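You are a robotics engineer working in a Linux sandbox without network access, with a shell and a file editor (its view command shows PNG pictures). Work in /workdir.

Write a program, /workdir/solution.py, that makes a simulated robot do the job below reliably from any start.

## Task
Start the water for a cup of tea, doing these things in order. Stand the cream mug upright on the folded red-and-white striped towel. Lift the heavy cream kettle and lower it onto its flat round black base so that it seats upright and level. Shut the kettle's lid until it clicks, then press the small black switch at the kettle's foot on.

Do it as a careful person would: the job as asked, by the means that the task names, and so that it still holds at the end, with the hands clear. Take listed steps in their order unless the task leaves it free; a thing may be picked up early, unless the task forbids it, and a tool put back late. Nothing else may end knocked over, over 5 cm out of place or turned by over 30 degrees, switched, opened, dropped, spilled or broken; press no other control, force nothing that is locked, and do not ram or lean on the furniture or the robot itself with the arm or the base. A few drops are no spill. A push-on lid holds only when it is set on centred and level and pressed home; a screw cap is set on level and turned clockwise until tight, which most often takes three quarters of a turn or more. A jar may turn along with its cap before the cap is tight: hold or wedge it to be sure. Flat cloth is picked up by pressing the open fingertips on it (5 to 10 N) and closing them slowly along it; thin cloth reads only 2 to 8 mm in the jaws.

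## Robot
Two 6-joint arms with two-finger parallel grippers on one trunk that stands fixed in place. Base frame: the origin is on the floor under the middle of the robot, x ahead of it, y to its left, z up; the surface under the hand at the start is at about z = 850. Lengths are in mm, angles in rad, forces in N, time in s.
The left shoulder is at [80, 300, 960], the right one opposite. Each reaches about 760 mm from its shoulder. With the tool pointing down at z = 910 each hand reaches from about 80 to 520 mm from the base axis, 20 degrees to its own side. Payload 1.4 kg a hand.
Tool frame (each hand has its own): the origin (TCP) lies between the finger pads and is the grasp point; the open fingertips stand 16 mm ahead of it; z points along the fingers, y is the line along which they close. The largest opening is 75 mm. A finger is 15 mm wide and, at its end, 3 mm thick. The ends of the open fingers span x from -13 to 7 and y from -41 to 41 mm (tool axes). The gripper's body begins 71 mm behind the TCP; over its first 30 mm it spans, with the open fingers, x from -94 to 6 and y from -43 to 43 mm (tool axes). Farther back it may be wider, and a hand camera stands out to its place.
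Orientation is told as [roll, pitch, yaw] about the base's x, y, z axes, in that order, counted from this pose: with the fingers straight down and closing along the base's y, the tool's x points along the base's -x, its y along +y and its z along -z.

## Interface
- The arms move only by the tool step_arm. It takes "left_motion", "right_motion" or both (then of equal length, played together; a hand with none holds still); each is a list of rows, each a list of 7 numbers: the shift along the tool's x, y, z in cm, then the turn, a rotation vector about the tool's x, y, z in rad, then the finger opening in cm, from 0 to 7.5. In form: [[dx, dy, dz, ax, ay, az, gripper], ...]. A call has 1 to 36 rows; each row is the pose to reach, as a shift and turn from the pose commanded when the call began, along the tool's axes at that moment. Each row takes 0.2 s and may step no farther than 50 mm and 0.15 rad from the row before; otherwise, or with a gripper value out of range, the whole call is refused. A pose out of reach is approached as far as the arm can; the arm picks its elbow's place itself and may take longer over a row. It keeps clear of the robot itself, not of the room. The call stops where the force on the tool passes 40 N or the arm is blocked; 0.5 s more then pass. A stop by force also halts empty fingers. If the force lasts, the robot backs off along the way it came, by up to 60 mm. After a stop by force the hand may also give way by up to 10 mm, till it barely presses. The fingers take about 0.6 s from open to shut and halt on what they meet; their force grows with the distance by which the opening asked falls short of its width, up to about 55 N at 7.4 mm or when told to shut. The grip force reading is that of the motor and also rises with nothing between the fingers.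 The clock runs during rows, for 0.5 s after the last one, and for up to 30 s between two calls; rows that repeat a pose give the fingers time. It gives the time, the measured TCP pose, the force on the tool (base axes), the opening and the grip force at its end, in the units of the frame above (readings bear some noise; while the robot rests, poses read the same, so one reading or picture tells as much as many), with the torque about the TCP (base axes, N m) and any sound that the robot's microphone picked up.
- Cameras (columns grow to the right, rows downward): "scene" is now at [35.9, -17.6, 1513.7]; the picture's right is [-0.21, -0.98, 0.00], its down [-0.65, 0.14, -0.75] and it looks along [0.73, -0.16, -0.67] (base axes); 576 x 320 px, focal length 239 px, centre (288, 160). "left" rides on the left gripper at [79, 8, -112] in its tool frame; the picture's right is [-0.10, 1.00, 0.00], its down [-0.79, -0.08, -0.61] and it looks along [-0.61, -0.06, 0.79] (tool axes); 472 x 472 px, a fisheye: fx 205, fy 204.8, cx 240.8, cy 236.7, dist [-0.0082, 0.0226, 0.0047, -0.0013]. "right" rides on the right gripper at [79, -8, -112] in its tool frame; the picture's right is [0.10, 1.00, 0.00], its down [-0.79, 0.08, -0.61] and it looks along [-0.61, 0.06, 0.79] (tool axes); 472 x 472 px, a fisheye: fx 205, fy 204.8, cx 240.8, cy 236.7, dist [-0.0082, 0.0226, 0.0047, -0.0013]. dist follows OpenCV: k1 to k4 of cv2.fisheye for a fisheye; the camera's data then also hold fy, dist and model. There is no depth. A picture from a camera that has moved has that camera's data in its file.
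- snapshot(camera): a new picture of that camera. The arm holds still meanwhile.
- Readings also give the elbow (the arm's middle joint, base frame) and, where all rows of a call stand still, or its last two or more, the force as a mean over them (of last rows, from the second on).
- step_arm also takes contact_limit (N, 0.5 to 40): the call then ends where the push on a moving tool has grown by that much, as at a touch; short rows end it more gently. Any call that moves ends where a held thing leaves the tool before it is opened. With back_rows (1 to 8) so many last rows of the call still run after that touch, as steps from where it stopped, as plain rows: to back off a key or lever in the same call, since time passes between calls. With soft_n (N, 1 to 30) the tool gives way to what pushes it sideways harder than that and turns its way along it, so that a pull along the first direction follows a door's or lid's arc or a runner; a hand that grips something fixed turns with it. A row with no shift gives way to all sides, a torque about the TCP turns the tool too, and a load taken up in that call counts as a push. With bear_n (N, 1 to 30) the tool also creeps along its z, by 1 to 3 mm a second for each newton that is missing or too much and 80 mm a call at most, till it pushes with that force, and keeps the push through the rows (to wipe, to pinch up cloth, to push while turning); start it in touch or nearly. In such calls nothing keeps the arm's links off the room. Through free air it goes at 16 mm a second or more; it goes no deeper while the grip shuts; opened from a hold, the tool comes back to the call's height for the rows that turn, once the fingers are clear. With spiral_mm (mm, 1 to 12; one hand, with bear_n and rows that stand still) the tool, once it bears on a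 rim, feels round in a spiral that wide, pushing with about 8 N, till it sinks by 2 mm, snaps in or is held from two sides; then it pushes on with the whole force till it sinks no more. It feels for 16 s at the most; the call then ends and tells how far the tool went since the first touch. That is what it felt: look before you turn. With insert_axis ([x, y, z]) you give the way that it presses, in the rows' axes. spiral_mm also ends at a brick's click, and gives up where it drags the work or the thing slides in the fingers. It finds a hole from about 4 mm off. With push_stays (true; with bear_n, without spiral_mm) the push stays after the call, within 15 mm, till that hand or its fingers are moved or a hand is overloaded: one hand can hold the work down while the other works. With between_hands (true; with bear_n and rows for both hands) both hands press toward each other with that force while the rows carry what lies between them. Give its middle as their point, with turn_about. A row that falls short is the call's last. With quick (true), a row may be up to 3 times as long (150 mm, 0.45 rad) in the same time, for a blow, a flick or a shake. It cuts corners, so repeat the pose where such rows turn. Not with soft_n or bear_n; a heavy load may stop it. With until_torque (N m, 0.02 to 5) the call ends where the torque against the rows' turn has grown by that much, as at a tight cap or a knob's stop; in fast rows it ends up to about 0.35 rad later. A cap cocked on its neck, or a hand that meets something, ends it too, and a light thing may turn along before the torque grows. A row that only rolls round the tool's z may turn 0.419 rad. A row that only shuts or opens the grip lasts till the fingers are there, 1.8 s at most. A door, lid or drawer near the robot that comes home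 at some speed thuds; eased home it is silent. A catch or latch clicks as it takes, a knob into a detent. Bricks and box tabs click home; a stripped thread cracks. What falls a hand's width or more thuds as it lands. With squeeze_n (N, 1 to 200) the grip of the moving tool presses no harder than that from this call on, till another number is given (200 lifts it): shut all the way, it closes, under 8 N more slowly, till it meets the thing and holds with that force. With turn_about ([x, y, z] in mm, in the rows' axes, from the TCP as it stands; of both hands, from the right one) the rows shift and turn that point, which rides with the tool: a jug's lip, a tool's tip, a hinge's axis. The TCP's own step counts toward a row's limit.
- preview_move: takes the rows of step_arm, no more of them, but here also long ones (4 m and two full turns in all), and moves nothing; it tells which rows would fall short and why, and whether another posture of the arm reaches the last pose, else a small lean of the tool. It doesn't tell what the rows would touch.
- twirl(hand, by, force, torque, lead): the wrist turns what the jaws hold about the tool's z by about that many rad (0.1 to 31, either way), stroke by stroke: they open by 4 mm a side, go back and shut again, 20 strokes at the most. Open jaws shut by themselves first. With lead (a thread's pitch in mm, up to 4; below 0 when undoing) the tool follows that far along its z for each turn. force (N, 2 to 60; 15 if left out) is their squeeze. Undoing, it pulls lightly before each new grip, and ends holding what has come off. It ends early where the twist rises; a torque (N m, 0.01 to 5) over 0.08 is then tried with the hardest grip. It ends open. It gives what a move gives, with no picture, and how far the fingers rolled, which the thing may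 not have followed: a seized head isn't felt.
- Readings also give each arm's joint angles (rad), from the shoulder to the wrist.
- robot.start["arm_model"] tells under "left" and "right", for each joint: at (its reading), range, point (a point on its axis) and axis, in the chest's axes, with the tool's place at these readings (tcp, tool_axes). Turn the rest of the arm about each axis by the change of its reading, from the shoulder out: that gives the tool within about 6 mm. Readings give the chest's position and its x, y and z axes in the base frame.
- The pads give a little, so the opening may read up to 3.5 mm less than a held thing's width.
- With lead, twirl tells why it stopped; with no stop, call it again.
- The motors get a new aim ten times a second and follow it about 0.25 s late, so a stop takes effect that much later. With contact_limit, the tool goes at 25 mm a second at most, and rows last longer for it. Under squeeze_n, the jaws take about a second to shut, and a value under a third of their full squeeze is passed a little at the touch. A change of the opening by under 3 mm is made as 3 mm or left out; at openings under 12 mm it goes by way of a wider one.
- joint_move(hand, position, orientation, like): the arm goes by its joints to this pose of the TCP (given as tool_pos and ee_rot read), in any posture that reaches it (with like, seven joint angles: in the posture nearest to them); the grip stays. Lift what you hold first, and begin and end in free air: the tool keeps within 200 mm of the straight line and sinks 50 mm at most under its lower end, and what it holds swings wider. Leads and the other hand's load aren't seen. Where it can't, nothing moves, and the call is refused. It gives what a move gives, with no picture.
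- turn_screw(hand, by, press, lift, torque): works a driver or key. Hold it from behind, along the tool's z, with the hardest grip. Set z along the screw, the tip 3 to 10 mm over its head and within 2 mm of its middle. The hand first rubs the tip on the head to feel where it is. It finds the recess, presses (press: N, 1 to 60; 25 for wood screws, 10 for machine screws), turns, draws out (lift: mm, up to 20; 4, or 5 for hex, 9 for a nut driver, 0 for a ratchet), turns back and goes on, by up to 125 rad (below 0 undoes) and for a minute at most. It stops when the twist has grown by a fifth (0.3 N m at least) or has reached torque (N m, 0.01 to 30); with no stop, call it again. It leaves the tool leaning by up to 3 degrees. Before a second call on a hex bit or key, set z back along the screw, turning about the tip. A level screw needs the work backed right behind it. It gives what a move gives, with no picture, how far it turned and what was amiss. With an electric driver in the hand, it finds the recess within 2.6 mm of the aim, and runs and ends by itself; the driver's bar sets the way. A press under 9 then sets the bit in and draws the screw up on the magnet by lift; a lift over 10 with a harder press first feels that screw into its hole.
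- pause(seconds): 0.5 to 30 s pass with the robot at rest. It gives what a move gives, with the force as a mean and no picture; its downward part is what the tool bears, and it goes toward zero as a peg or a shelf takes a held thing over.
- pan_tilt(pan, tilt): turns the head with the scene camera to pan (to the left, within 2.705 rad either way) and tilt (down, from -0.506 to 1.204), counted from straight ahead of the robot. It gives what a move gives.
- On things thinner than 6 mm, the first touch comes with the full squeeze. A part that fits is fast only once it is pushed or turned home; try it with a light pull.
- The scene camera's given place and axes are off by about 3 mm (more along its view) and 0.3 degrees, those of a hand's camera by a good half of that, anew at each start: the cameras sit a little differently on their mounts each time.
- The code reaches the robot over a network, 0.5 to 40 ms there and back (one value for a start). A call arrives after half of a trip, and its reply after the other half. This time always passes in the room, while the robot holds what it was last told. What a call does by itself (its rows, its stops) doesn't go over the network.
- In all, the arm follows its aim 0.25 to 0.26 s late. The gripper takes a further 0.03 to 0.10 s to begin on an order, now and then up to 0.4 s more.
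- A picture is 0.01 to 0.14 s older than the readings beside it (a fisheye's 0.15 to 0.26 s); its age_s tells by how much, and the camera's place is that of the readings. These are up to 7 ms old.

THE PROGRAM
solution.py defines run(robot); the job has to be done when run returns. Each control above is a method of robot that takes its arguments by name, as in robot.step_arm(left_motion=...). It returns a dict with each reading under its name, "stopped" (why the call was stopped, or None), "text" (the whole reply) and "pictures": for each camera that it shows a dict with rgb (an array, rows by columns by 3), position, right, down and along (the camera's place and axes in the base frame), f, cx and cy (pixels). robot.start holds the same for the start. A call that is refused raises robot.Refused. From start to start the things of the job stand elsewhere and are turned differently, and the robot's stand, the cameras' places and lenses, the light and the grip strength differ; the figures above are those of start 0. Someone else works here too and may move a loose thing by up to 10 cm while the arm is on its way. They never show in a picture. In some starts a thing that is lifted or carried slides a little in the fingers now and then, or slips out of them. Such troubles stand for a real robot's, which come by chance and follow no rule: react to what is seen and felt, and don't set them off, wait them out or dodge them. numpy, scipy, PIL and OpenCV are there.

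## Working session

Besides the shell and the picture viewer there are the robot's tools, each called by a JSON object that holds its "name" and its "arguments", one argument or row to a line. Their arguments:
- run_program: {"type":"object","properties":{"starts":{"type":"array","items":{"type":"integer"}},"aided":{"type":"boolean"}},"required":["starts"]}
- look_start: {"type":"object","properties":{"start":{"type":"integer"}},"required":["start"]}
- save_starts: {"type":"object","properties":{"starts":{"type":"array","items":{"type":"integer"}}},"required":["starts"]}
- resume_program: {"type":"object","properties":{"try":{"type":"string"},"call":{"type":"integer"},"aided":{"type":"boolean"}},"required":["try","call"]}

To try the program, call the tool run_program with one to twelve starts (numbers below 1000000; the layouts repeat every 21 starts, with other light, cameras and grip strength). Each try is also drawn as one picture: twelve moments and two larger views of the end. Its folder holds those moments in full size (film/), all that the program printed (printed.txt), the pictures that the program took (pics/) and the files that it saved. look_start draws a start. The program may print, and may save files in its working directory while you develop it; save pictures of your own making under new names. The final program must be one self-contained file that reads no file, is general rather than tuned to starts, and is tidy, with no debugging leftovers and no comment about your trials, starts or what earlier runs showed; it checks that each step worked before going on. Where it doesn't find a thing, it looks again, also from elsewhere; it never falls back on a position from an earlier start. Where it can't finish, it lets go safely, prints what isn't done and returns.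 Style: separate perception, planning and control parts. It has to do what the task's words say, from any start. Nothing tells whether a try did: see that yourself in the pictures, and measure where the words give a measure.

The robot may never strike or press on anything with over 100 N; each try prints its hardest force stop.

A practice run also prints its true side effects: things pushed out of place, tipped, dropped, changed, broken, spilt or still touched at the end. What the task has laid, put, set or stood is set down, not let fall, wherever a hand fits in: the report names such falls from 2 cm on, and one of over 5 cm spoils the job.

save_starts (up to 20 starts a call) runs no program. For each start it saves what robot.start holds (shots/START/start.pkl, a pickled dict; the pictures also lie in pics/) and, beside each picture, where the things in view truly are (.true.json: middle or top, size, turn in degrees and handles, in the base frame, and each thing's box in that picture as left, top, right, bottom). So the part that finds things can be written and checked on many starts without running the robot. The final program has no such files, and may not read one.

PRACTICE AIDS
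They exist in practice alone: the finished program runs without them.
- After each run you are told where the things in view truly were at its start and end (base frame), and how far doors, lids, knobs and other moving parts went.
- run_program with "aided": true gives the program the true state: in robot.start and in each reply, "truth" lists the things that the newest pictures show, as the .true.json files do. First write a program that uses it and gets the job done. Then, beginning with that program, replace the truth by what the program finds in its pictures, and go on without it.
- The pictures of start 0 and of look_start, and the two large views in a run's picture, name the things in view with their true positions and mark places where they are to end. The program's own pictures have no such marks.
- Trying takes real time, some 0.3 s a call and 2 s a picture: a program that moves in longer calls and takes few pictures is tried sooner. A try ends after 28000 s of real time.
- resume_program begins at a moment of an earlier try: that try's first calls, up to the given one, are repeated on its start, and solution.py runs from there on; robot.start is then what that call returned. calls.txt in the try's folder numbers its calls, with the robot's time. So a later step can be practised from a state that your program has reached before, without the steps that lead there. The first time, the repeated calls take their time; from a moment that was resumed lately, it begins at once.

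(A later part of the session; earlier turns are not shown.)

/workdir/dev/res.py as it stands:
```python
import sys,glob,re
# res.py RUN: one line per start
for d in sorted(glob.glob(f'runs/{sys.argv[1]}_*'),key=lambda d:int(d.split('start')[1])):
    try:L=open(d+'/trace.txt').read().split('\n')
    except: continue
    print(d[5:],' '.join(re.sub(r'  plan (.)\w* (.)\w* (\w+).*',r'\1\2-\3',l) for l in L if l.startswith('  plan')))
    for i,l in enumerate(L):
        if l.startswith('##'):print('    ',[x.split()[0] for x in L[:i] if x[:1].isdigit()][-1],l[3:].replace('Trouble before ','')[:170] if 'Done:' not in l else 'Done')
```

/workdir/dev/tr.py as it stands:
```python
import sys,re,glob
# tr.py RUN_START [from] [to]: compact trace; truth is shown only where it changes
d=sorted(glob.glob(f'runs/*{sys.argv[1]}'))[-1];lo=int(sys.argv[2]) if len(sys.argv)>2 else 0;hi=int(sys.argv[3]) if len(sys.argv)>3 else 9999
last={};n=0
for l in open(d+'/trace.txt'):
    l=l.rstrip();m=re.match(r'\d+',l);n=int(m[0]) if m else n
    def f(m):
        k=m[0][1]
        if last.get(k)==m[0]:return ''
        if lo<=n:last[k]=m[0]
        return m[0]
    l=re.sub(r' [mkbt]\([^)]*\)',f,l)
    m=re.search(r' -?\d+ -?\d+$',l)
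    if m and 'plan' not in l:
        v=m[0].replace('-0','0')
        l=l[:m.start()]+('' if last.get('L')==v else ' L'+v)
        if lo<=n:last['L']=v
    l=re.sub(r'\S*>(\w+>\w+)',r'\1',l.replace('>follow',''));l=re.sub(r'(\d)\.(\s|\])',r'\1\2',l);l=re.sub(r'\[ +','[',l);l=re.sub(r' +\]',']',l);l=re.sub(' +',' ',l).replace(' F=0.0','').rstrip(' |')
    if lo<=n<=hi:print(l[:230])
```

{"name": "run_program", "arguments": {
  "starts": [2,5,8,9,1,11],
  "aided": true
}}

```text
start 2: the program ran to its end; ended at 255 s after 150 calls; force stops 0; side effects: none; picture: runs/036_start2/film.png
truly, at the start (base frame, mm): mug middle [470.0, -107.0, 897.0], turned 81.0 degrees; folded tea towel middle [527.0, 173.0, 858.0], turned -34.0 degrees; kettle middle [723.0, -54.0, 948.0], turned -94.0 degrees; kettle base top [625.0, -341.0, 867.0], turned -7.0 degrees; kettle lid middle [722.0, -76.0, 1106.0], turned to 81.9 degrees (shut 0.0, open 82.0); kettle switch middle [625.0, -71.0, 872.0], turned to -0.0 degrees (shut 0.0, open 14.0); tasting bowl middle [475.0, 480.0, 878.0], turned -3.0 degrees; kettle base middle [625.0, -341.0, 861.0], turned -97.0 degrees; wooden spoon middle [477.0, -541.0, 858.0], turned -93.0 degrees; tasting counter fifth bay top drawer middle [581.0, 184.0, 706.0], slid to -0.0 (shut 0.0, open 336.0); tasting bowl middle [482.0, 620.0, 878.0], turned -3.0 degrees; rice cooker heat dial middle [801.0, 263.0, 902.0], turned to 210.0 degrees (shut 210.0, open 0.0); tasting counter sixth door middle [415.0, -402.0, 461.0], turned to 0.0 degrees (shut 0.0, open 92.0); tasting counter fifth bay middle drawer middle [573.0, 184.0, 501.0], slid to 0.0 (shut 0.0, open 336.0); saucepan middle [830.0, -419.0, 899.0], turned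 -93.0 degrees; saucepan lid middle [834.0, -336.0, 965.0], turned -93.0 degrees
truly, at the end (base frame, mm): mug middle [517.0, 181.0, 914.0], turned 116.0 degrees; folded tea towel middle [528.0, 173.0, 858.0], turned -34.0 degrees; kettle middle [614.0, -372.0, 964.0], turned -105.0 degrees; kettle lid middle [622.0, -345.0, 1065.0], turned to -0.0 degrees (shut 0.0, open 82.0); kettle switch middle [516.0, -370.0, 879.0], turned to 14.0 degrees (shut 0.0, open 14.0); tasting bowl middle [475.0, 480.0, 878.0], turned -3.0 degrees; wooden spoon middle [477.0, -541.0, 858.0], turned -93.0 degrees; tasting bowl middle [482.0, 620.0, 878.0], turned -3.0 degrees; tasting bowl middle [489.0, 760.0, 878.0], turned -3.0 degrees
truly, parts that move: kettle lid turns from 0 (shut) to 82 (open) degrees: 81.9 at the start, -0 to 82 on the way, -0 at the end; kettle switch turns from 0 (shut) to 14 (open) degrees: -0 at the start, -0 to 14 on the way, 14 at the end; tasting counter fifth bay top drawer slides from 0 (shut) to 336 (open) mm: -0 at the start, -0 to -0 on the way, -0 at the end; rice cooker heat dial turns from 210 (shut) to 0 (open) degrees: 210 at the start, 210 to 210 on the way, 210 at the end; tasting counter sixth door turns from 0 (shut) to 92 (open) degrees: 0 at the start, 0 to 0 on the way, 0 at the end; tasting counter fifth bay middle drawer slides from 0 (shut) to 336 (open) mm: 0 at the start, 0 to 0 on the way, 0 at the end; blender speed dial turns from 0 (shut) to 120 (open) degrees: 0 at the start, 0 to 0 on the way, 0 at the end
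Done: the mug stands on the towel; the kettle sits on its base; the lid is shut; the switch is on.
cpu 23s

start 5: the program ran to its end; ended at 264 s after 155 calls; force stops 0; side effects: none; picture: runs/036_start5/film.png
truly, at the start (base frame, mm): mug middle [496.0, -100.0, 897.0], turned 78.0 degrees; folded tea towel middle [571.0, 411.0, 858.0], turned -84.0 degrees; kettle middle [626.0, 149.0, 948.0], turned -72.0 degrees; kettle base top [697.0, -123.0, 867.0], turned 0.0 degrees; kettle lid middle [633.0, 129.0, 1106.0], turned to 81.9 degrees (shut 0.0, open 82.0); kettle switch middle [542.0, 96.0, 872.0], turned to -0.0 degrees (shut 0.0, open 14.0); tasting counter fifth bay top drawer middle [562.0, 180.0, 706.0], slid to -0.0 (shut 0.0, open 336.0); wooden spoon middle [498.0, -549.0, 858.0], turned -90.0 degrees; tasting bowl middle [494.0, 606.0, 878.0], turned 0.0 degrees; kettle base middle [697.0, -123.0, 861.0], turned -90.0 degrees; rice cooker heat dial middle [778.0, 272.0, 902.0], turned to 210.0 degrees (shut 210.0, open 0.0); tasting counter fifth bay middle drawer middle [555.0, 180.0, 501.0], slid to 0.0 (shut 0.0, open 336.0); tasting counter sixth door middle [429.0, -414.0, 461.0], turned to 0.0 degrees (shut 0.0, open 92.0)
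truly, at the end (base frame, mm): mug middle [563.0, 405.0, 914.0], turned 131.0 degrees; folded tea towel middle [571.0, 411.0, 858.0], turned -84.0 degrees; kettle middle [699.0, -157.0, 964.0], turned -90.0 degrees; kettle base top [697.0, -123.0, 867.0], turned 0.0 degrees; kettle lid middle [700.0, -128.0, 1065.0], turned to -0.0 degrees (shut 0.0, open 82.0); kettle switch middle [604.0, -180.0, 879.0], turned to 14.0 degrees (shut 0.0, open 14.0); tasting bowl middle [494.0, 606.0, 878.0], turned 0.0 degrees; wooden spoon middle [498.0, -549.0, 858.0], turned -90.0 degrees; tasting bowl middle [494.0, 746.0, 878.0], turned 0.0 degrees
truly, parts that move: kettle lid turns from 0 (shut) to 82 (open) degrees: 81.9 at the start, -0 to 82 on the way, -0 at the end; kettle switch turns from 0 (shut) to 14 (open) degrees: -0 at the start, -0 to 14 on the way, 14 at the end; tasting counter fifth bay top drawer slides from 0 (shut) to 336 (open) mm: -0 at the start, -0 to -0 on the way, -0 at the end; rice cooker heat dial turns from 210 (shut) to 0 (open) degrees: 210 at the start, 210 to 210 on the way, 210 at the end; tasting counter fifth bay middle drawer slides from 0 (shut) to 336 (open) mm: 0 at the start, 0 to 0 on the way, 0 at the end; tasting counter sixth door turns from 0 (shut) to 92 (open) degrees: 0 at the start, 0 to 0 on the way, 0 at the end; food steamer heat dial turns from 210 (shut) to 0 (open) degrees: 210 at the start, 210 to 210 on the way, 210 at the end; blender speed dial turns from 0 (shut) to 120 (open) degrees: 0 at the start, 0 to 0 on the way, 0 at the end
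Done: the mug stands on the towel; the kettle sits on its base; the lid is shut; the switch is on.
cpu 21s

start 8: the program ran to its end; ended at 245 s after 143 calls; force stops 0; side effects: none; picture: runs/036_start8/film.png
truly, at the start (base frame, mm): mug middle [445.0, -119.0, 897.0], turned 88.0 degrees; folded tea towel middle [496.0, 279.0, 858.0], turned 155.0 degrees; kettle middle [696.0, -19.0, 948.0], turned -75.0 degrees; kettle base top [621.0, -294.0, 867.0], turned -93.0 degrees; kettle lid middle [702.0, -39.0, 1106.0], turned to 81.9 degrees (shut 0.0, open 82.0); kettle switch middle [609.0, -67.0, 872.0], turned to -0.0 degrees (shut 0.0, open 14.0); wooden spoon middle [487.0, -390.0, 858.0], turned -89.0 degrees; kettle base middle [621.0, -294.0, 861.0], turned 177.0 degrees; tasting counter fifth bay top drawer middle [534.0, 341.0, 706.0], slid to -0.0 (shut 0.0, open 336.0); tasting bowl middle [463.0, 529.0, 878.0], turned 1.0 degrees; tasting bowl middle [459.0, 669.0, 878.0], turned 1.0 degrees; rice cooker heat dial middle [748.0, 437.0, 902.0], turned to 210.0 degrees (shut 210.0, open 0.0); tasting counter fifth bay middle drawer middle [527.0, 341.0, 501.0], slid to 0.0 (shut 0.0, open 336.0); tasting counter sixth door middle [414.0, -256.0, 461.0], turned to 0.0 degrees (shut 0.0, open 92.0)
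truly, at the end (base frame, mm): mug middle [484.0, 290.0, 914.0], turned 116.0 degrees; folded tea towel middle [496.0, 279.0, 858.0], turned 155.0 degrees; kettle middle [612.0, -324.0, 964.0], turned -104.0 degrees; kettle lid middle [620.0, -297.0, 1065.0], turned to -0.0 degrees (shut 0.0, open 82.0); kettle switch middle [514.0, -322.0, 879.0], turned to 14.0 degrees (shut 0.0, open 14.0); tasting bowl middle [463.0, 529.0, 878.0], turned 1.0 degrees; tasting bowl middle [459.0, 669.0, 878.0], turned 1.0 degrees; wooden spoon middle [487.0, -390.0, 858.0], turned -89.0 degrees; tasting bowl middle [456.0, 809.0, 878.0], turned 1.0 degrees
truly, parts that move: kettle lid turns from 0 (shut) to 82 (open) degrees: 81.9 at the start, -0 to 82 on the way, -0 at the end; kettle switch turns from 0 (shut) to 14 (open) degrees: -0 at the start, -0 to 14 on the way, 14 at the end; tasting counter fifth bay top drawer slides from 0 (shut) to 336 (open) mm: -0 at the start, -0 to -0 on the way, -0 at the end; rice cooker heat dial turns from 210 (shut) to 0 (open) degrees: 210 at the start, 210 to 210 on the way, 210 at the end; tasting counter fifth bay middle drawer slides from 0 (shut) to 336 (open) mm: 0 at the start, 0 to 0 on the way, 0 at the end; tasting counter sixth door turns from 0 (shut) to 92 (open) degrees: 0 at the start, 0 to 0 on the way, 0 at the end; blender speed dial turns from 0 (shut) to 120 (open) degrees: 0 at the start, 0 to 0 on the way, 0 at the end
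Done: the mug stands on the towel; the kettle sits on its base; the lid is shut; the switch is on.
cpu 22s

start 9: the program ran to its end; ended at 616 s after 361 calls; force stops 2, the hardest at 40 N; side effects: none; picture: runs/036_start9/film.png
truly, at the start (base frame, mm): mug middle [492.0, -174.0, 897.0], turned 164.0 degrees; folded tea towel middle [512.0, 369.0, 858.0], turned 133.0 degrees; kettle middle [649.0, 88.0, 948.0], turned -94.0 degrees; kettle base top [674.0, -132.0, 867.0], turned 0.0 degrees; kettle lid middle [648.0, 66.0, 1106.0], turned to 81.9 degrees (shut 0.0, open 82.0); kettle switch middle [551.0, 71.0, 872.0], turned to -0.0 degrees (shut 0.0, open 14.0); tasting counter fifth bay top drawer middle [540.0, 181.0, 706.0], slid to -0.0 (shut 0.0, open 336.0); wooden spoon middle [474.0, -548.0, 858.0], turned -90.0 degrees; tasting bowl middle [474.0, 598.0, 878.0], turned 0.0 degrees; kettle base middle [674.0, -132.0, 861.0], turned -90.0 degrees; rice cooker heat dial middle [757.0, 272.0, 902.0], turned to 210.0 degrees (shut 210.0, open 0.0); tasting counter fifth bay middle drawer middle [533.0, 181.0, 501.0], slid to 0.0 (shut 0.0, open 336.0); tasting counter sixth door middle [405.0, -412.0, 461.0], turned to 0.0 degrees (shut 0.0, open 92.0); tasting bowl middle [474.0, 738.0, 878.0], turned 0.0 degrees
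truly, at the end (base frame, mm): mug middle [496.0, 359.0, 914.0], turned -123.0 degrees; folded tea towel middle [512.0, 369.0, 858.0], turned 133.0 degrees; kettle middle [695.0, -155.0, 964.0], turned -42.0 degrees; kettle lid middle [675.0, -136.0, 1065.0], turned to -0.0 degrees (shut 0.0, open 82.0); kettle switch middle [649.0, -242.0, 879.0], turned to 14.0 degrees (shut 0.0, open 14.0); tasting bowl middle [474.0, 598.0, 878.0], turned 0.0 degrees; wooden spoon middle [474.0, -548.0, 858.0], turned -90.0 degrees; tasting bowl middle [474.0, 738.0, 878.0], turned 0.0 degrees
truly, parts that move: kettle lid turns from 0 (shut) to 82 (open) degrees: 81.9 at the start, -0 to 82 on the way, -0 at the end; kettle switch turns from 0 (shut) to 14 (open) degrees: -0 at the start, -0 to 14 on the way, 14 at the end; tasting counter fifth bay top drawer slides from 0 (shut) to 336 (open) mm: -0 at the start, -0 to -0 on the way, -0 at the end; rice cooker heat dial turns from 210 (shut) to 0 (open) degrees: 210 at the start, 210 to 210 on the way, 210 at the end; tasting counter fifth bay middle drawer slides from 0 (shut) to 336 (open) mm: 0 at the start, 0 to 0 on the way, 0 at the end; tasting counter sixth door turns from 0 (shut) to 92 (open) degrees: 0 at the start, 0 to 0 on the way, 0 at the end; blender speed dial turns from 0 (shut) to 120 (open) degrees: 0 at the start, 0 to 0 on the way, 0 at the end; food steamer heat dial turns from 210 (shut) to 0 (open) degrees: 210 at the start, 210 to 210 on the way, 210 at the end
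Trouble before the mug stands on the towel: the right hand's camera doesn't show the mug where it was.
Trouble before the mug stands on the towel: the mug has slid in the fingers.
Trouble before the mug stands on the towel: the mug has slid in the fingers.
Trouble before the switch is on: the right arm was stopped: stopped in row 3 (right hand): the force on the tool passed its limit at 40 N (the readings are from after the stop); the commanded pose is now the measured one.
Trouble before the switch is on: the right arm was stopped: stopped in row 16 (right hand): the force on the tool passed its limit at 40 N (the readings are from after the stop); the commanded pose is now the measured one.
Done: the mug stands on the towel; the kettle sits on its base; the lid is shut; the switch is on.
cpu 49s

start 1: the program ran to its end; ended at 309 s after 174 calls; force stops 0; side effects: none; picture: runs/036_start1/film.png
truly, at the start (base frame, mm): mug middle [511.0, -68.0, 897.0], turned -176.0 degrees; folded tea towel middle [528.0, 422.0, 858.0], turned -87.0 degrees; kettle middle [648.0, 189.0, 948.0], turned -163.0 degrees; kettle base top [712.0, -53.0, 867.0], turned 3.0 degrees; kettle lid middle [627.0, 182.0, 1106.0], turned to 81.9 degrees (shut 0.0, open 82.0); kettle switch middle [596.0, 274.0, 872.0], turned to -0.0 degrees (shut 0.0, open 14.0); tasting counter fifth bay top drawer middle [562.0, 238.0, 706.0], slid to -0.0 (shut 0.0, open 336.0); wooden spoon middle [536.0, -494.0, 858.0], turned -87.0 degrees; tasting bowl middle [471.0, 665.0, 878.0], turned 3.0 degrees; rice cooker heat dial middle [773.0, 340.0, 902.0], turned to 210.0 degrees (shut 210.0, open 0.0); kettle base middle [712.0, -53.0, 861.0], turned -87.0 degrees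; tasting counter fifth bay middle drawer middle [555.0, 237.0, 501.0], slid to 0.0 (shut 0.0, open 336.0); tasting counter sixth door middle [460.0, -362.0, 461.0], turned to 0.0 degrees (shut 0.0, open 92.0)
truly, at the end (base frame, mm): mug middle [509.0, 397.0, 914.0], turned -133.0 degrees; folded tea towel middle [528.0, 422.0, 858.0], turned -87.0 degrees; kettle middle [715.0, -87.0, 964.0], turned -90.0 degrees; kettle lid middle [715.0, -59.0, 1065.0], turned to -0.0 degrees (shut 0.0, open 82.0); kettle switch middle [619.0, -111.0, 879.0], turned to 14.0 degrees (shut 0.0, open 14.0); tasting bowl middle [471.0, 665.0, 878.0], turned 3.0 degrees; wooden spoon middle [536.0, -494.0, 858.0], turned -87.0 degrees; tasting bowl middle [463.0, 805.0, 878.0], turned 3.0 degrees
truly, parts that move: kettle lid turns from 0 (shut) to 82 (open) degrees: 81.9 at the start, -0 to 82 on the way, -0 at the end; kettle switch turns from 0 (shut) to 14 (open) degrees: -0 at the start, -0 to 14 on the way, 14 at the end; tasting counter fifth bay top drawer slides from 0 (shut) to 336 (open) mm: -0 at the start, -0 to -0 on the way, -0 at the end; rice cooker heat dial turns from 210 (shut) to 0 (open) degrees: 210 at the start, 210 to 210 on the way, 210 at the end; tasting counter fifth bay middle drawer slides from 0 (shut) to 336 (open) mm: 0 at the start, 0 to 0 on the way, 0 at the end; tasting counter sixth door turns from 0 (shut) to 92 (open) degrees: 0 at the start, 0 to 0 on the way, 0 at the end; blender speed dial turns from 0 (shut) to 120 (open) degrees: 0 at the start, 0 to 0 on the way, 0 at the end; food steamer heat dial turns from 210 (shut) to 0 (open) degrees: 210 at the start, 210 to 210 on the way, 210 at the end
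Done: the mug stands on the towel; the kettle sits on its base; the lid is shut; the switch is on.
cpu 25s

start 11: the program ran to its end; ended at 255 s after 151 calls; force stops 0; side effects: none; picture: runs/036_start11/film.png
truly, at the start (base frame, mm): mug middle [463.0, 132.0, 897.0], turned 98.0 degrees; folded tea towel middle [539.0, 422.0, 858.0], turned 89.0 degrees; kettle middle [663.0, 127.0, 948.0], turned -88.0 degrees; kettle base top [696.0, -132.0, 867.0], turned 89.0 degrees; kettle lid middle [664.0, 105.0, 1106.0], turned to 81.9 degrees (shut 0.0, open 82.0); kettle switch middle [567.0, 99.0, 872.0], turned to -0.0 degrees (shut 0.0, open 14.0); wooden spoon middle [526.0, -492.0, 858.0], turned -88.0 degrees; tasting counter fifth bay top drawer middle [565.0, 239.0, 706.0], slid to -0.0 (shut 0.0, open 336.0); kettle base middle [696.0, -132.0, 861.0], turned -1.0 degrees; tasting bowl middle [483.0, 652.0, 878.0], turned 2.0 degrees; rice cooker heat dial middle [778.0, 338.0, 902.0], turned to 210.0 degrees (shut 210.0, open 0.0); tasting counter fifth bay middle drawer middle [558.0, 239.0, 501.0], slid to 0.0 (shut 0.0, open 336.0); tasting counter sixth door middle [452.0, -359.0, 461.0], turned to 0.0 degrees (shut 0.0, open 92.0)
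truly, at the end (base frame, mm): mug middle [525.0, 430.0, 914.0], turned 124.0 degrees; folded tea towel middle [539.0, 422.0, 858.0], turned 89.0 degrees; kettle middle [697.0, -163.0, 964.0], turned -90.0 degrees; kettle base top [696.0, -132.0, 867.0], turned 89.0 degrees; kettle lid middle [697.0, -135.0, 1065.0], turned to -0.0 degrees (shut 0.0, open 82.0); kettle switch middle [602.0, -187.0, 879.0], turned to 14.0 degrees (shut 0.0, open 14.0); tasting bowl middle [483.0, 652.0, 878.0], turned 2.0 degrees; wooden spoon middle [526.0, -492.0, 858.0], turned -88.0 degrees; tasting bowl middle [478.0, 792.0, 878.0], turned 2.0 degrees
truly, parts that move: kettle lid turns from 0 (shut) to 82 (open) degrees: 81.9 at the start, -0 to 81.9 on the way, -0 at the end; kettle switch turns from 0 (shut) to 14 (open) degrees: -0 at the start, -0 to 14 on the way, 14 at the end; tasting counter fifth bay top drawer slides from 0 (shut) to 336 (open) mm: -0 at the start, -0 to -0 on the way, -0 at the end; rice cooker heat dial turns from 210 (shut) to 0 (open) degrees: 210 at the start, 210 to 210 on the way, 210 at the end; tasting counter fifth bay middle drawer slides from 0 (shut) to 336 (open) mm: 0 at the start, 0 to 0 on the way, 0 at the end; tasting counter sixth door turns from 0 (shut) to 92 (open) degrees: 0 at the start, 0 to 0 on the way, 0 at the end; blender speed dial turns from 0 (shut) to 120 (open) degrees: 0 at the start, 0 to 0 on the way, 0 at the end
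Done: the mug stands on the towel; the kettle sits on its base; the lid is shut; the switch is on.
cpu 21s
```

```bash
cd /workdir && python3 dev/res.py 036; python3 dev/tr.py 036_start9 110 | grep -v "inhand\|travel" | sed -E 's/ w=[0-9.]*//' | cut -c1-175 | awk 'NR<=400' | grep -E "plan|##|survey|switch|lag|slide|lid|withdraw" | head -90
```

```text
036_start1 ml-lift kl-slide kr-slide kr-lift
     174 Done
036_start2 ml-lift kr-slide kr-lift
     150 Done
036_start5 ml-lift kr-slide kr-lift
     155 Done
036_start8 ml-lift kr-slide kr-lift
     143 Done
036_start9 mr-lift mr-lift ml-lift ml-lift ml-lift kr-slide kr-slide kr-slide kr-slide kr-lift
     10 the mug stands on the towel: the right hand's camera doesn't show the mug where it was.
     61 the mug stands on the towel: the mug has slid in the fingers.
     86 the mug stands on the towel: the mug has slid in the fingers.
     307 the switch is on: the right arm was stopped: stopped in row 3 (right hand): the force on the tool passed its limit at 40 N (the readings are from after the stop); the com
     338 the switch is on: the right arm was stopped: stopped in row 16 (right hand): the force on the tool passed its limit at 40 N (the readings are from after the stop); the co
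     361 Done
036_start11 ml-lift kr-slide kr-lift
     151 Done
135 214s l11 let_go>withdraw p=[474 421 994] off=[-2.7 -0.7 -2.1][0 0.8 -0.1]
136 216s l8 let_go>withdraw p=[413 411 1063] off=[-2.6 -1.1 -3.5][-0.2 0.7 -0.2]
138 survey base(678,-131,850 y0 t0.0) towel(502,384,850 y45 t0.0) kettle(656,123,850 y-93 t0.0) mug(510,382,867 y-122 t0.0) b61/62 k152/158 m48/50
 plan kettle right slide tilt 70 phi -70 goal [556 73 850] -68 burden [1.02, 0.87]
151 241s r5 seat_kettle>slide p=[670 -2 937] off=[1.5 0.4 2.9][-1.1 -1.2 0.7] F=3.5 k(659,120,850 y-91 t0)
152 246s r20 seat_kettle>slide p=[620 -37 938] off=[7.1 -1.8 3.7][0.6 -1.7 -1.9] F=3.5 k(622,76,850 y-97 t0)
153 247s r4 seat_kettle>slide p=[615 -39 937] off=[9.5 -6 3.5][0.5 -1.4 -2.5] F=3.5 k(618,73,850 y-97 t0)
154 249s r5 seat_kettle>slide p=[616 -40 935] off=[0.6 -1.1 -2.2][-0.1 0.3 -0.3]
158 255s r14 let_go>withdraw p=[562 -97 926] off=[0 -2.5 -3][-0.2 0.3 -0.4]
159 257s r8 let_go>withdraw p=[494 -155 972] off=[0.5 -2.3 -1.6][0.1 0.3 -0.7]
161 survey base(678,-132,850 y0 t0.0) towel(502,384,850 y45 t0.0) kettle(622,77,850 y-96 t0.0) mug(511,382,867 y-123 t0.0) b50/51 k151/158 m48/51
 plan kettle right slide tilt 70 phi -70 goal [522 77 850] -71 burden [0.92, 0.81]
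174 284s r5 seat_kettle>slide p=[631 -48 940] off=[1.3 0.2 4.6][-1.3 -1 0.8] F=3.5 k(626,75,850 y-94 t1)
175 289s r21 seat_kettle>slide p=[589 -50 939] off=[15.1 -16 4][0.2 -1.4 -4.9] F=3.5 k(594,61,850 y-98 t0)
176 291s r7 seat_kettle>slide p=[575 -36 939] off=[16.3 -17.4 4][0.1 -1.1 -5.2] F=3.5 k(580,74,850 y-97 t0)
177 293s r8 seat_kettle>slide p=[577 -40 936] off=[1.9 -4.1 -2.4][-0.1 0.3 -0.7]
181 300s r15 let_go>withdraw p=[521 -96 929] off=[1.3 -2.2 -0.5][-0.1 0.2 -0.5]
182 302s r8 let_go>withdraw p=[449 -151 975] off=[1.4 -1.8 0.9][0.2 -0.1 -0.7]
184 survey base(678,-132,850 y0 t0.0) towel(498,384,850 y45 t0.0) kettle(584,77,850 y-97 t0.0) mug(511,383,867 y-123 t0.0) b51/52 k150/157 m48/50
 plan kettle right slide tilt 70 phi -70 goal [534 77 850] -72 burden [0.85, 0.82]
195 327s r5 seat_kettle>slide p=[596 -47 938] off=[1.7 -0.3 3.1][-0.9 -0.7 0.3] F=3.5 k(588,75,850 y-92 t1)
196 332s r19 seat_kettle>slide p=[593 -46 938] off=[10.2 -10.2 3.3][-0.3 -1.3 -3.4] F=3.5 k(579,68,850 y-88 t0)
197 333s r5 seat_kettle>slide p=[589 -43 938] off=[16.6 -17.7 3.8][-0.4 -1.4 -5.3] F=3.5 k(576,69,850 y-88 t0)
198 336s r8 seat_kettle>slide p=[591 -47 936] off=[1.5 -4.1 -2.3][-0.1 0.3 -0.6]
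202 342s r15 let_go>withdraw p=[532 -101 927] off=[0.8 -2.3 -0.9][-0 0.2 -0.6]
203 344s r8 let_go>withdraw p=[458 -150 974] off=[1.4 -1.4 1.1][0.1 -0.2 -0.8]
205 survey base(678,-132,850 y0 t0.0) towel(498,384,850 y45 t0.0) kettle(579,72,850 y-88 t0.0) mug(511,383,867 y-123 t0.0) b54/55 k148/161 m48/50
 plan kettle right slide tilt 70 phi -78 goal [529 72 850] -63 burden [0.86, 0.83]
216 370s r5 seat_kettle>slide p=[608 -53 937] off=[0.5 -0.3 1.7][-0.3 -0.3 0.1] F=3.5
217 374s r17 seat_kettle>slide p=[606 -50 939] off=[13.1 -14.3 4.6][-0.4 -1.6 -4.3] F=3.5 k(579,65,850 y-80 t0)
218 375s r6 seat_kettle>slide p=[597 -41 939] off=[17.2 -19.3 4.6][-0.5 -1.7 -5.2] F=3.5 k(568,72,850 y-79 t0)
219 377s r8 seat_kettle>slide p=[599 -45 936] off=[1.8 -4.1 -2.5][-0.2 0.3 -0.6]
223 384s r15 let_go>withdraw p=[538 -100 926] off=[0.5 -1.9 -2.1][-0.1 0.2 -0.4]
224 386s r8 let_go>withdraw p=[465 -151 973] off=[1.4 -1.2 0][0.1 0.1 -0.7]
226 survey base(678,-132,850 y0 t0.0) towel(498,384,850 y45 t0.0) kettle(571,75,850 y-79 t0.0) mug(511,382,867 y-123 t0.0) b51/54 k150/161 m48/51
 plan kettle right lift tilt 70 phi -78 goal [678 -132 867] -90 burden [0.86, 0.9]
270 461s r15 let_go>withdraw p=[606 -275 943] off=[-0.8 0.3 -1.8][-0.2 0.3 0.1]
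271 463s r8 let_go>withdraw p=[518 -286 991] off=[0.8 1.1 1.6][0.1 -0.4 -0]
276 survey base(677,-132,850 y0 t0.0) towel(498,384,850 y45 t0.0) kettle(679,-134,867 y-90 t0.0) mug(511,382,867 y-123 t0.0) b38/43 k144/161 m48/51
279 480s r11 shut_lid>settle p=[637 -234 1132] off=[0.9 -2.1 -1.9][-0.1 0.1 -0.7]
280 484s r16 shut_lid p=[638 -134 1096] off=[1 -1.8 -2.7][-0.2 0.5 -0.3] k(675,-134,866 y-90 t0) L 3 0
281 485s r2 shut_lid>settle p=[639 -127 1087] off=[1.9 -1.4 -5.5][-0.4 0.4 -0.6]
282 486s r2 shut_lid>settle p=[638 -125 1088] off=[0.9 0.5 -4.5][0.1 0.4 0]
283 486s r2 shut_lid>settle p=[637 -126 1092] off=[-0.2 -0.6 -0.4][-0.2 0.2 0.1]
284 488s r4 shut_lid>press p=[637 -125 1085] off=[-0.4 0.2 6.7][0.3 -0.8 -0] F=-2.0 L 2 0
285 489s r4 shut_lid>press p=[637 -126 1082] off=[-0.4 -0 4][0.3 -0.3 -0.2] F=-4.5
286 491s r4 shut_lid>press p=[638 -124 1081] off=[0.4 1.2 2.4][0.1 -0.3 0.1] F=-7.0
287 492s r4 shut_lid>press p=[635 -124 1076] off=[-2 1.4 -2.6][-0 0.6 0.5] F=-9.5 heard: click L 0 0
288 495s r11 shut_lid>press p=[639 -123 1084] off=[1.3 2.5 5.6][0.1 -0.8 0.3]
289 497s r7 shut_lid>withdraw p=[637 -125 1114] off=[-0 0.3 0.5][0.1 -0.2 0.1]
290 500s r12 shut_lid>withdraw p=[549 -255 1139] off=[0.1 0.3 5.1][-0.1 -0.6 -0.4]
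292 survey base(677,-132,850 y0 t0.0) towel(498,384,850 y45 t0.0) kettle(678,-134,867 y-90 t0.0) mug(511,382,867 y-123 t0.0) b37/43 k148/161 m48/51
299 514s r2 switch_on>settle p=[573 -195 917] off=[-1 0.4 -0.6][-0.1 0.4 0.1]
300 516s r6 switch_on>press p=[579 -194 905] off=[4.8 0.6 9.4][0.1 -1.4 -0.1] F=-1.0
301 517s r3 switch_on>press p=[580 -194 905] off=[5.1 0.9 8.9][0.2 -1.7 0.1] F=-2.0
302 518s r3 switch_on>press p=[580 -195 904] off=[5.3 -0 8.1][0.1 -1.8 -0.1] F=-3.0
303 520s r3 switch_on>press p=[580 -194 904] off=[4.9 0.5 7.9][0.4 -1.6 -0.4] F=-4.0
304 521s r3 switch_on>press p=[580 -194 904] off=[4.9 0.4 7.6][0.1 -1.7 -0.1] F=-5.0
305 522s r3 switch_on>press p=[579 -194 903] off=[4.4 0.6 7.1][0.4 -1.5 -0.3] F=-6.0 L 0 1
306 523s r3 switch_on>press p=[579 -195 903] off=[4.2 0.2 6.7][0.3 -1.3 -0] F=-7.0
307 524s r3 switch_on>press p=[578 -193 900] off=[3.1 1.9 3.8][0.1 -1 -0] F=-8.0 heard: click stopped in row 3 (right hand): the force on the tool passed L 0 14
 lag 82.0 15 [-0.1 3.4 2.6 8.6 0 0.5] q [10 27 101 1 4 4] F [0.2, -0.8, -0.1] [0.01, -0.11, 0.01]
## Trouble before the switch is on: the right arm was stopped: stopped in row 3 (right hand): the force on the tool passed its limit at 40 N (the readings are from after the s
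308 526s r8 stand_back>withdraw p=[570 -196 933] off=[-3.5 -1.1 -7.6][-0.2 1.7 0.1]
309 528s r8 stand_back>withdraw p=[512 -208 1007] off=[-3.6 0.6 -8.4][-0.3 2.2 0.2]
312 survey base(678,-132,850 y0 t0.0) towel(498,384,850 y45 t0.0) kettle(678,-134,867 y-90 t0.0) mug(511,382,867 y-123 t0.0) b39/43 k144/161 m48/51
319 544s r2 switch_on>settle p=[572 -193 915] off=[-1.1 0 -2.4][0.2 0.3 -0.1]
320 545s r2 switch_on>settle p=[574 -194 920] off=[0.8 -0.4 2.5][-0.3 0.1 -0]
321 546s r2 switch_on>settle p=[573 -194 916] off=[-0.4 -0.3 -1.6][-0.1 -0.1 0.1]
322 547s r6 switch_on>press p=[571 -194 895] off=[-3.6 -0.8 -0.5][-0.1 0.6 0.2] F=-1.0
323 548s r3 switch_on>press p=[571 -193 895] off=[-3.4 -0 -0.5][-0.1 0.7 0.1] F=-2.0
324 550s r3 switch_on>press p=[571 -194 895] off=[-3.3 -1.3 -1.2][-0 0.9 -0.1] F=-3.0
325 551s r3 switch_on>press p=[571 -193 895] off=[-3.7 0.1 -1.4][-0.1 0.9 0.1] F=-4.0
326 552s r3 switch_on>press p=[570 -192 894] off=[-3.9 0.5 -1.7][-0.2 1 0.1] F=-5.0
327 553s r3 switch_on>press p=[571 -194 894] off=[-3.5 -1.3 -2.2][-0 1.1 -0.1] F=-6.0
328 554s r3 switch_on>press p=[570 -193 893] off=[-4.2 -0 -2.7][-0.1 1 0.2] F=-7.0
329 555s r3 switch_on>press p=[570 -193 893] off=[-4.2 -0.2 -2.9][-0.2 1 0.1] F=-8.0
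330 556s r3 switch_on>press p=[570 -193 893] off=[-4.3 -0.5 -3.1][-0.1 1.2 0.1] F=-9.0
331 558s r3 switch_on>press p=[570 -193 892] off=[-4.6 -0.1 -3.5][-0.2 1.4 0] F=-10.0
332 559s r4 switch_on>press p=[569 -196 891] off=[-5 -2.6 -5][-0.2 1.8 -0.4] F=-12.0 k(676,-134,866 y-90 t0)
333 561s r7 switch_on>press p=[568 -194 891] off=[-6 -1.2 -5][-0.2 1.3 -0.2] F=-12.0
334 563s r9 switch_on>press p=[569 -195 891] off=[-5.5 -1.7 -4.8][-0.2 1.4 -0.2] F=-12.0
335 566s r12 switch_on>press p=[569 -195 891] off=[-5.4 -2 -4.7][-0.3 1.6 -0.2] F=-12.0
336 569s r14 switch_on>press p=[569 -194 891] off=[-5.3 -1.2 -5][-0.3 1.6 -0] F=-12.0
337 573s r16 switch_on>press p=[569 -194 891] off=[-5.3 -1.1 -5.2][-0.3 1.6 -0.1] F=-12.0
338 577s r19 switch_on>press p=[554 -197 868] off=[-20.4 -4.5 -28.1][-1 5.7 -0.3] F=-12.0 heard: click stopped in row 16 (right hand): the force on the tool passed k(682,-137,
 lag 71.0 13 [-0.1 3.3 1.8 8 0.1 0.1] q [10 28 104 4 4 4] F [0.9, 0.0, 0.1] [0.07, -0.13, 0.02]
## Trouble before the switch is on: the right arm was stopped: stopped in row 16 (right hand): the force on the tool passed its limit at 40 N (the readings are from after the 
339 580s r14 stand_back>withdraw p=[567 -195 928] off=[-6.5 -1.1 -12.8][-0.6 3.1 0.1] k(672,-134,866 y-42 t0) b(677,-133)
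340 582s r8 stand_back>withdraw p=[510 -207 1003] off=[-5.4 0.4 -12.4][-0.5 3.3 -0.1]
```

```bash
cd /workdir && sed -n 1,215p src/20_shapes.py
```

```text
# ======================================================================== shapes
# A shape's origin is the middle of its underside; its x points to the handle.
# An outline is an array of rows: point, tangent, outward direction, and +1 or -1
# for an edge whose inner side is the brighter or the darker one.

BRIGHT, DARK = 1.0, -1.0


def edge_rows(points, tangents, outward, shade):
    points, tangents, outward = np.broadcast_arrays(points, tangents, outward)
    return np.c_[points, tangents, outward, np.full(len(points), shade)]


def side_edges(profile, eye, count, shade):
    """The two flanks of a turned body whose profile lists (radius, height)."""
    z = np.linspace(profile[0, 1] + 2, profile[-1, 1] - 2, count)
    radius, below, above = (np.interp(z + dz, profile[:, 1], profile[:, 0]) for dz in (0, -2, 2))
    slope = (above - below) / 4
    half = np.arccos(np.clip((radius - slope * (z - eye[2])) / max(np.hypot(*eye[:2]), 1), -1, 1))
    return np.concatenate([edge_rows(polar(radius, a, z), polar(slope, a, 1.0), polar(1.0, a), shade)
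                           for a in (bearing(eye) + half, bearing(eye) - half)])


def ring_edges(radius, z, eye, first, last, count, outward, shade):
    """Part of a level circle; the angles count from the side that faces the eye."""
    a = bearing(eye) + np.linspace(first, last, count)
    return edge_rows(polar(radius, a, z), polar(1.0, a + np.pi / 2), polar(outward[0], a, outward[1]), shade)


def tube_edges(path, radii, eye, shade):
    tangents = unit(np.gradient(path, axis=0))
    across = unit(np.cross(tangents, eye - path))
    offset = across * radii ** 2 / np.linalg.norm(across * radii, axis=1, keepdims=True)
    return np.concatenate([edge_rows(path + s * offset, tangents, s * across, shade) for s in (1, -1)])


def line_edges(start, end, count, outward, shade):
    share = (np.arange(count)[:, None] + 0.5) / count
    return edge_rows(start + share * (end - start), unit(end - start), outward, shade)


def moved_edges(pose, rows):
    spin = pose[:3, :3].T
    return np.c_[to_world(pose, rows[:, :3]), rows[:, 3:6] @ spin, rows[:, 6:9] @ spin, rows[:, 9]]


def skin_of(profile):
    """Points all over a turned body."""
    return polar(profile[:, :1], np.arange(16) * np.pi / 8, profile[:, 1:]).reshape(-1, 3)


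def in_handle_plane(points):
    return np.insert(np.array(points, float), 1, 0.0, axis=1)


class Mug:
    RADIUS, HEIGHT, SIZE, SHADE = 39.5, 95.0, 95.0, BRIGHT
    WEIGHT, MASS_CENTRE = 3.0, np.array([4.0, 0, 45])
    PROFILE = np.array([(38.0, 8), (38.7, 20), (39.5, 55), (40.0, 93)])
    HANDLE = in_handle_plane([(48, 80.5), (56, 80.5), (64, 76), (70, 67), (72.5, 56), (71.5, 44),
                              (66, 33), (58, 24), (49, 17.5)])

    def round_edges(self, eye):
        top = np.pi * (eye[2] > self.HEIGHT)
        return np.concatenate([side_edges(self.PROFILE, eye, 11, BRIGHT),
                               ring_edges(37.6, 2.0, eye, -65 * DEG, 65 * DEG, 14, (1, -1), BRIGHT),
                               ring_edges(38.7, 94.5, eye, top - 68 * DEG, top + 68 * DEG, 14, (0.3, 1), BRIGHT)])

    def other_edges(self, eye):
        rows = tube_edges(self.HANDLE, np.array([4.5, 6.2, 4.5]), eye, BRIGHT)
        behind = rows[:, None, :3] + unit(rows[:, :3] - eye)[:, None] * np.arange(0, 90, 6)[:, None]
        return rows[self.body_distance(behind).min(1) > 2]

    def body_distance(self, points):
        return distance_to_drum(points, self.RADIUS - 1.5, 3, self.HEIGHT - 1.5)

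    def distance(self, points):
        return np.minimum(self.body_distance(points), distance_to_path(points, self.HANDLE[::2]) - 5)

    def skin(self):
        return np.r_[skin_of(self.PROFILE), self.HANDLE + 5 * X]


class Base:
    RADIUS, HEIGHT, SIZE, SHADE = 88.5, 23.0, 95.0, DARK
    SEAT = 17.0

    def round_edges(self, eye):
        half = np.arccos(min(1.0, self.RADIUS / max(np.hypot(*eye[:2]), 1)))
        return np.concatenate([
            ring_edges(self.RADIUS, 0.0, eye, 0.1 - half, half - 0.1, 28, (1, -1), DARK),
            ring_edges(self.RADIUS, self.HEIGHT, eye, half + 0.1, 2 * np.pi - half - 0.1, 28, (1, 1), DARK),
            side_edges(np.array([(self.RADIUS, 0), (self.RADIUS, self.HEIGHT)]), eye, 3, DARK)])

    def other_edges(self, eye):
        return np.zeros((0, 10))

    def distance(self, points):
        return distance_to_drum(points, self.RADIUS - 1, 1, self.HEIGHT - 1)


class Towel:
    RADIUS, HEIGHT, SIZE = 113.0, 17.0, 115.0
    SIDE, SEAT = 160.0, 17.0

    def distance(self, points):
        out = np.abs(points - self.HEIGHT / 2 * Z) - np.array([self.SIDE, self.SIDE, self.HEIGHT]) / 2
        return np.linalg.norm(np.maximum(out, 0), axis=-1) + np.minimum(out.max(-1), 0)


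class Kettle:
    RADIUS, HEIGHT, SIZE, SHADE = 78.0, 196.0, 320.0, BRIGHT
    WEIGHT, MASS_CENTRE = 14.0, np.array([8.0, 0, 80])
    PROFILE = np.array([(78.2, 15), (77.9, 30), (73.8, 70), (68.5, 120), (63.7, 165), (60.4, 188)])
    HANDLE = in_handle_plane([
        (72, 177.3), (80, 178), (88, 178.6), (97, 178.6), (107, 175.5), (115, 169), (120, 160), (122.3, 149),
        (123, 139), (123.6, 129), (124.2, 119), (124.8, 109), (125.4, 99), (126, 89), (126.6, 78), (126.5, 66),
        (123, 55), (116, 47.5), (105, 43), (96, 40.3), (87, 37.6)])
    HANDLE_RADIUS = 11.0
    WINDOW_BEARING = -102 * DEG
    HINGE = np.array([62.0, 0, 199])
    LID_OPEN, LID_RADIUS, LID_MIDDLE, LID_LENGTH = 82 * DEG, 57.6, 59.6, 103.0
    KNOB = np.array([-74.0, 0, 16])
    SWITCH_BEARING, SWITCH_TRAVEL = -60 * DEG, 14 * DEG
    PADDLE = np.array([42.0, 0, 0])

    def __init__(self, lid=LID_OPEN, switch=0.0):
        self.lid, self.switch = lid, switch

    def lid_frame(self):
        """Frame at the hinge in which the lid lies along -x, with its knob toward +z."""
        return make_pose(self.HINGE, turn(self.lid * Y))

    def switch_frame(self):
        """Frame at the switch's pivot in which its lever lies along +x."""
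        return make_pose(polar(72.0, self.SWITCH_BEARING, 22.0), turn(self.SWITCH_BEARING * Z) @ turn(self.switch * Y))

    def radius_at(self, z):
        return np.interp(z, self.PROFILE[:, 1], self.PROFILE[:, 0])

    def round_edges(self, eye):
        parts = [side_edges(self.PROFILE, eye, 18, BRIGHT),
                 ring_edges(78.2, 15.0, eye, -62 * DEG, 62 * DEG, 22, (0, -1), BRIGHT),
                 ring_edges(77.2, 0.0, eye, -62 * DEG, 62 * DEG, 16, (1, -1), DARK)]
        if eye[2] > self.HEIGHT + 35:
            parts.append(ring_edges(56.5, self.HEIGHT, eye, -60 * DEG, 60 * DEG, 14, (1, 0), DARK))
        return np.concatenate(parts)

    def other_edges(self, eye):
        return np.concatenate([tube_edges(self.HANDLE, np.array([11.2, 10.5, 11.2]), eye, DARK),
                               self.window_edges(eye), self.lid_edges(eye), self.switch_edges(eye)])

    def window_edges(self, eye):
        if unit(eye[:2] - polar(70.0, self.WINDOW_BEARING)[:2]) @ polar(1.0, self.WINDOW_BEARING)[:2] < 0.5:
            return np.zeros((0, 10))
        z = np.linspace(40, 138, 9)
        radius, parts = self.radius_at(z) + 1, []
        for side, end in ((1, 34.1), (-1, 143.9)):
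            a = self.WINDOW_BEARING + side * 12.2 / radius
            parts.append(edge_rows(polar(radius, a, z), Z, polar(1.0, a + side * np.pi / 2), DARK))
            a = self.WINDOW_BEARING + np.array([-0.06, 0.06])
            parts.append(edge_rows(polar(self.radius_at(end) + 1, a, end), polar(1.0, a + np.pi / 2), -side * Z, DARK))
        return np.concatenate(parts)

    def lid_edges(self, eye):
        frame = self.lid_frame()
        view = unit(to_local(frame, eye) + self.LID_MIDDLE * X)
        if abs(view[2]) < 0.35 or self.lid < 20 * DEG:
            return np.zeros((0, 10))
        a = np.pi + DEG * np.r_[np.linspace(45, 140, 8), -np.linspace(45, 140, 8)]
        outward = polar(1.0, a)
        points = self.LID_RADIUS * outward - self.LID_MIDDLE * X
        points[:, 2] = -0.7 - 1.3 * np.sign(view[2] * (outward @ view))
        front = -self.LID_LENGTH * X
        return moved_edges(frame, np.r_[edge_rows(points, polar(1.0, a + np.pi / 2), outward, DARK),
                                        line_edges(front - 25 * Y, front + 25 * Y, 5, -X, DARK)])

    def switch_edges(self, eye):
        frame = self.switch_frame()
        eye, parts = to_local(frame, eye), []
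        for start, end, outward in (((30, 12.6), (51, 12.6), Y), ((30, -12.6), (51, -12.6), -Y),
                                    ((53.6, -10), (53.6, 10), X)):
            start, end = np.r_[start, 0.0], np.r_[end, 0.0]
            z = -3.7 if outward @ (eye - start) * eye[2] > 0 else 1.0
            parts.append(line_edges(start + z * Z, end + z * Z, 3, outward, DARK))
        return moved_edges(frame, np.concatenate(parts))

    def body_distance(self, points):
        return distance_to_drum(points, self.radius_at(points[..., 2]) - 1, 1, self.HEIGHT - 1)

    def handle_distance(self, points):
        return distance_to_path(points, self.HANDLE[[0, 3, 5, 7, 15, 17, 20]]) - self.HANDLE_RADIUS

    def lid_distance(self, points):
        points = to_local(self.lid_frame(), points)
        disc = np.maximum(distance_to_drum(points + self.LID_MIDDLE * X, self.LID_RADIUS - 1, -1, 1),
                          -points[..., 0] - self.LID_LENGTH + 1)
        return np.minimum(disc, np.linalg.norm(points - self.KNOB, axis=-1) - 12)

    def knob_distance(self, points):
        return np.linalg.norm(to_local(self.lid_frame(), points) - self.KNOB, axis=-1) - 12

    def switch_distance(self, points):
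        return distance_to_drum(to_local(self.switch_frame(), points) - self.PADDLE, 12.0, -3, 1)

    def distance(self, points):
        return np.minimum.reduce([self.body_distance(points), self.handle_distance(points),
                                  self.lid_distance(points), self.switch_distance(points)])

    def skin(self):
        return np.r_[skin_of(self.PROFILE[::2]), self.HANDLE[::3] + 11 * X, to_world(self.switch_frame(), [(54, 0, 0)])]


class Gripper:
    """The hand's solids in the tool frame; the opening is in mm."""
```

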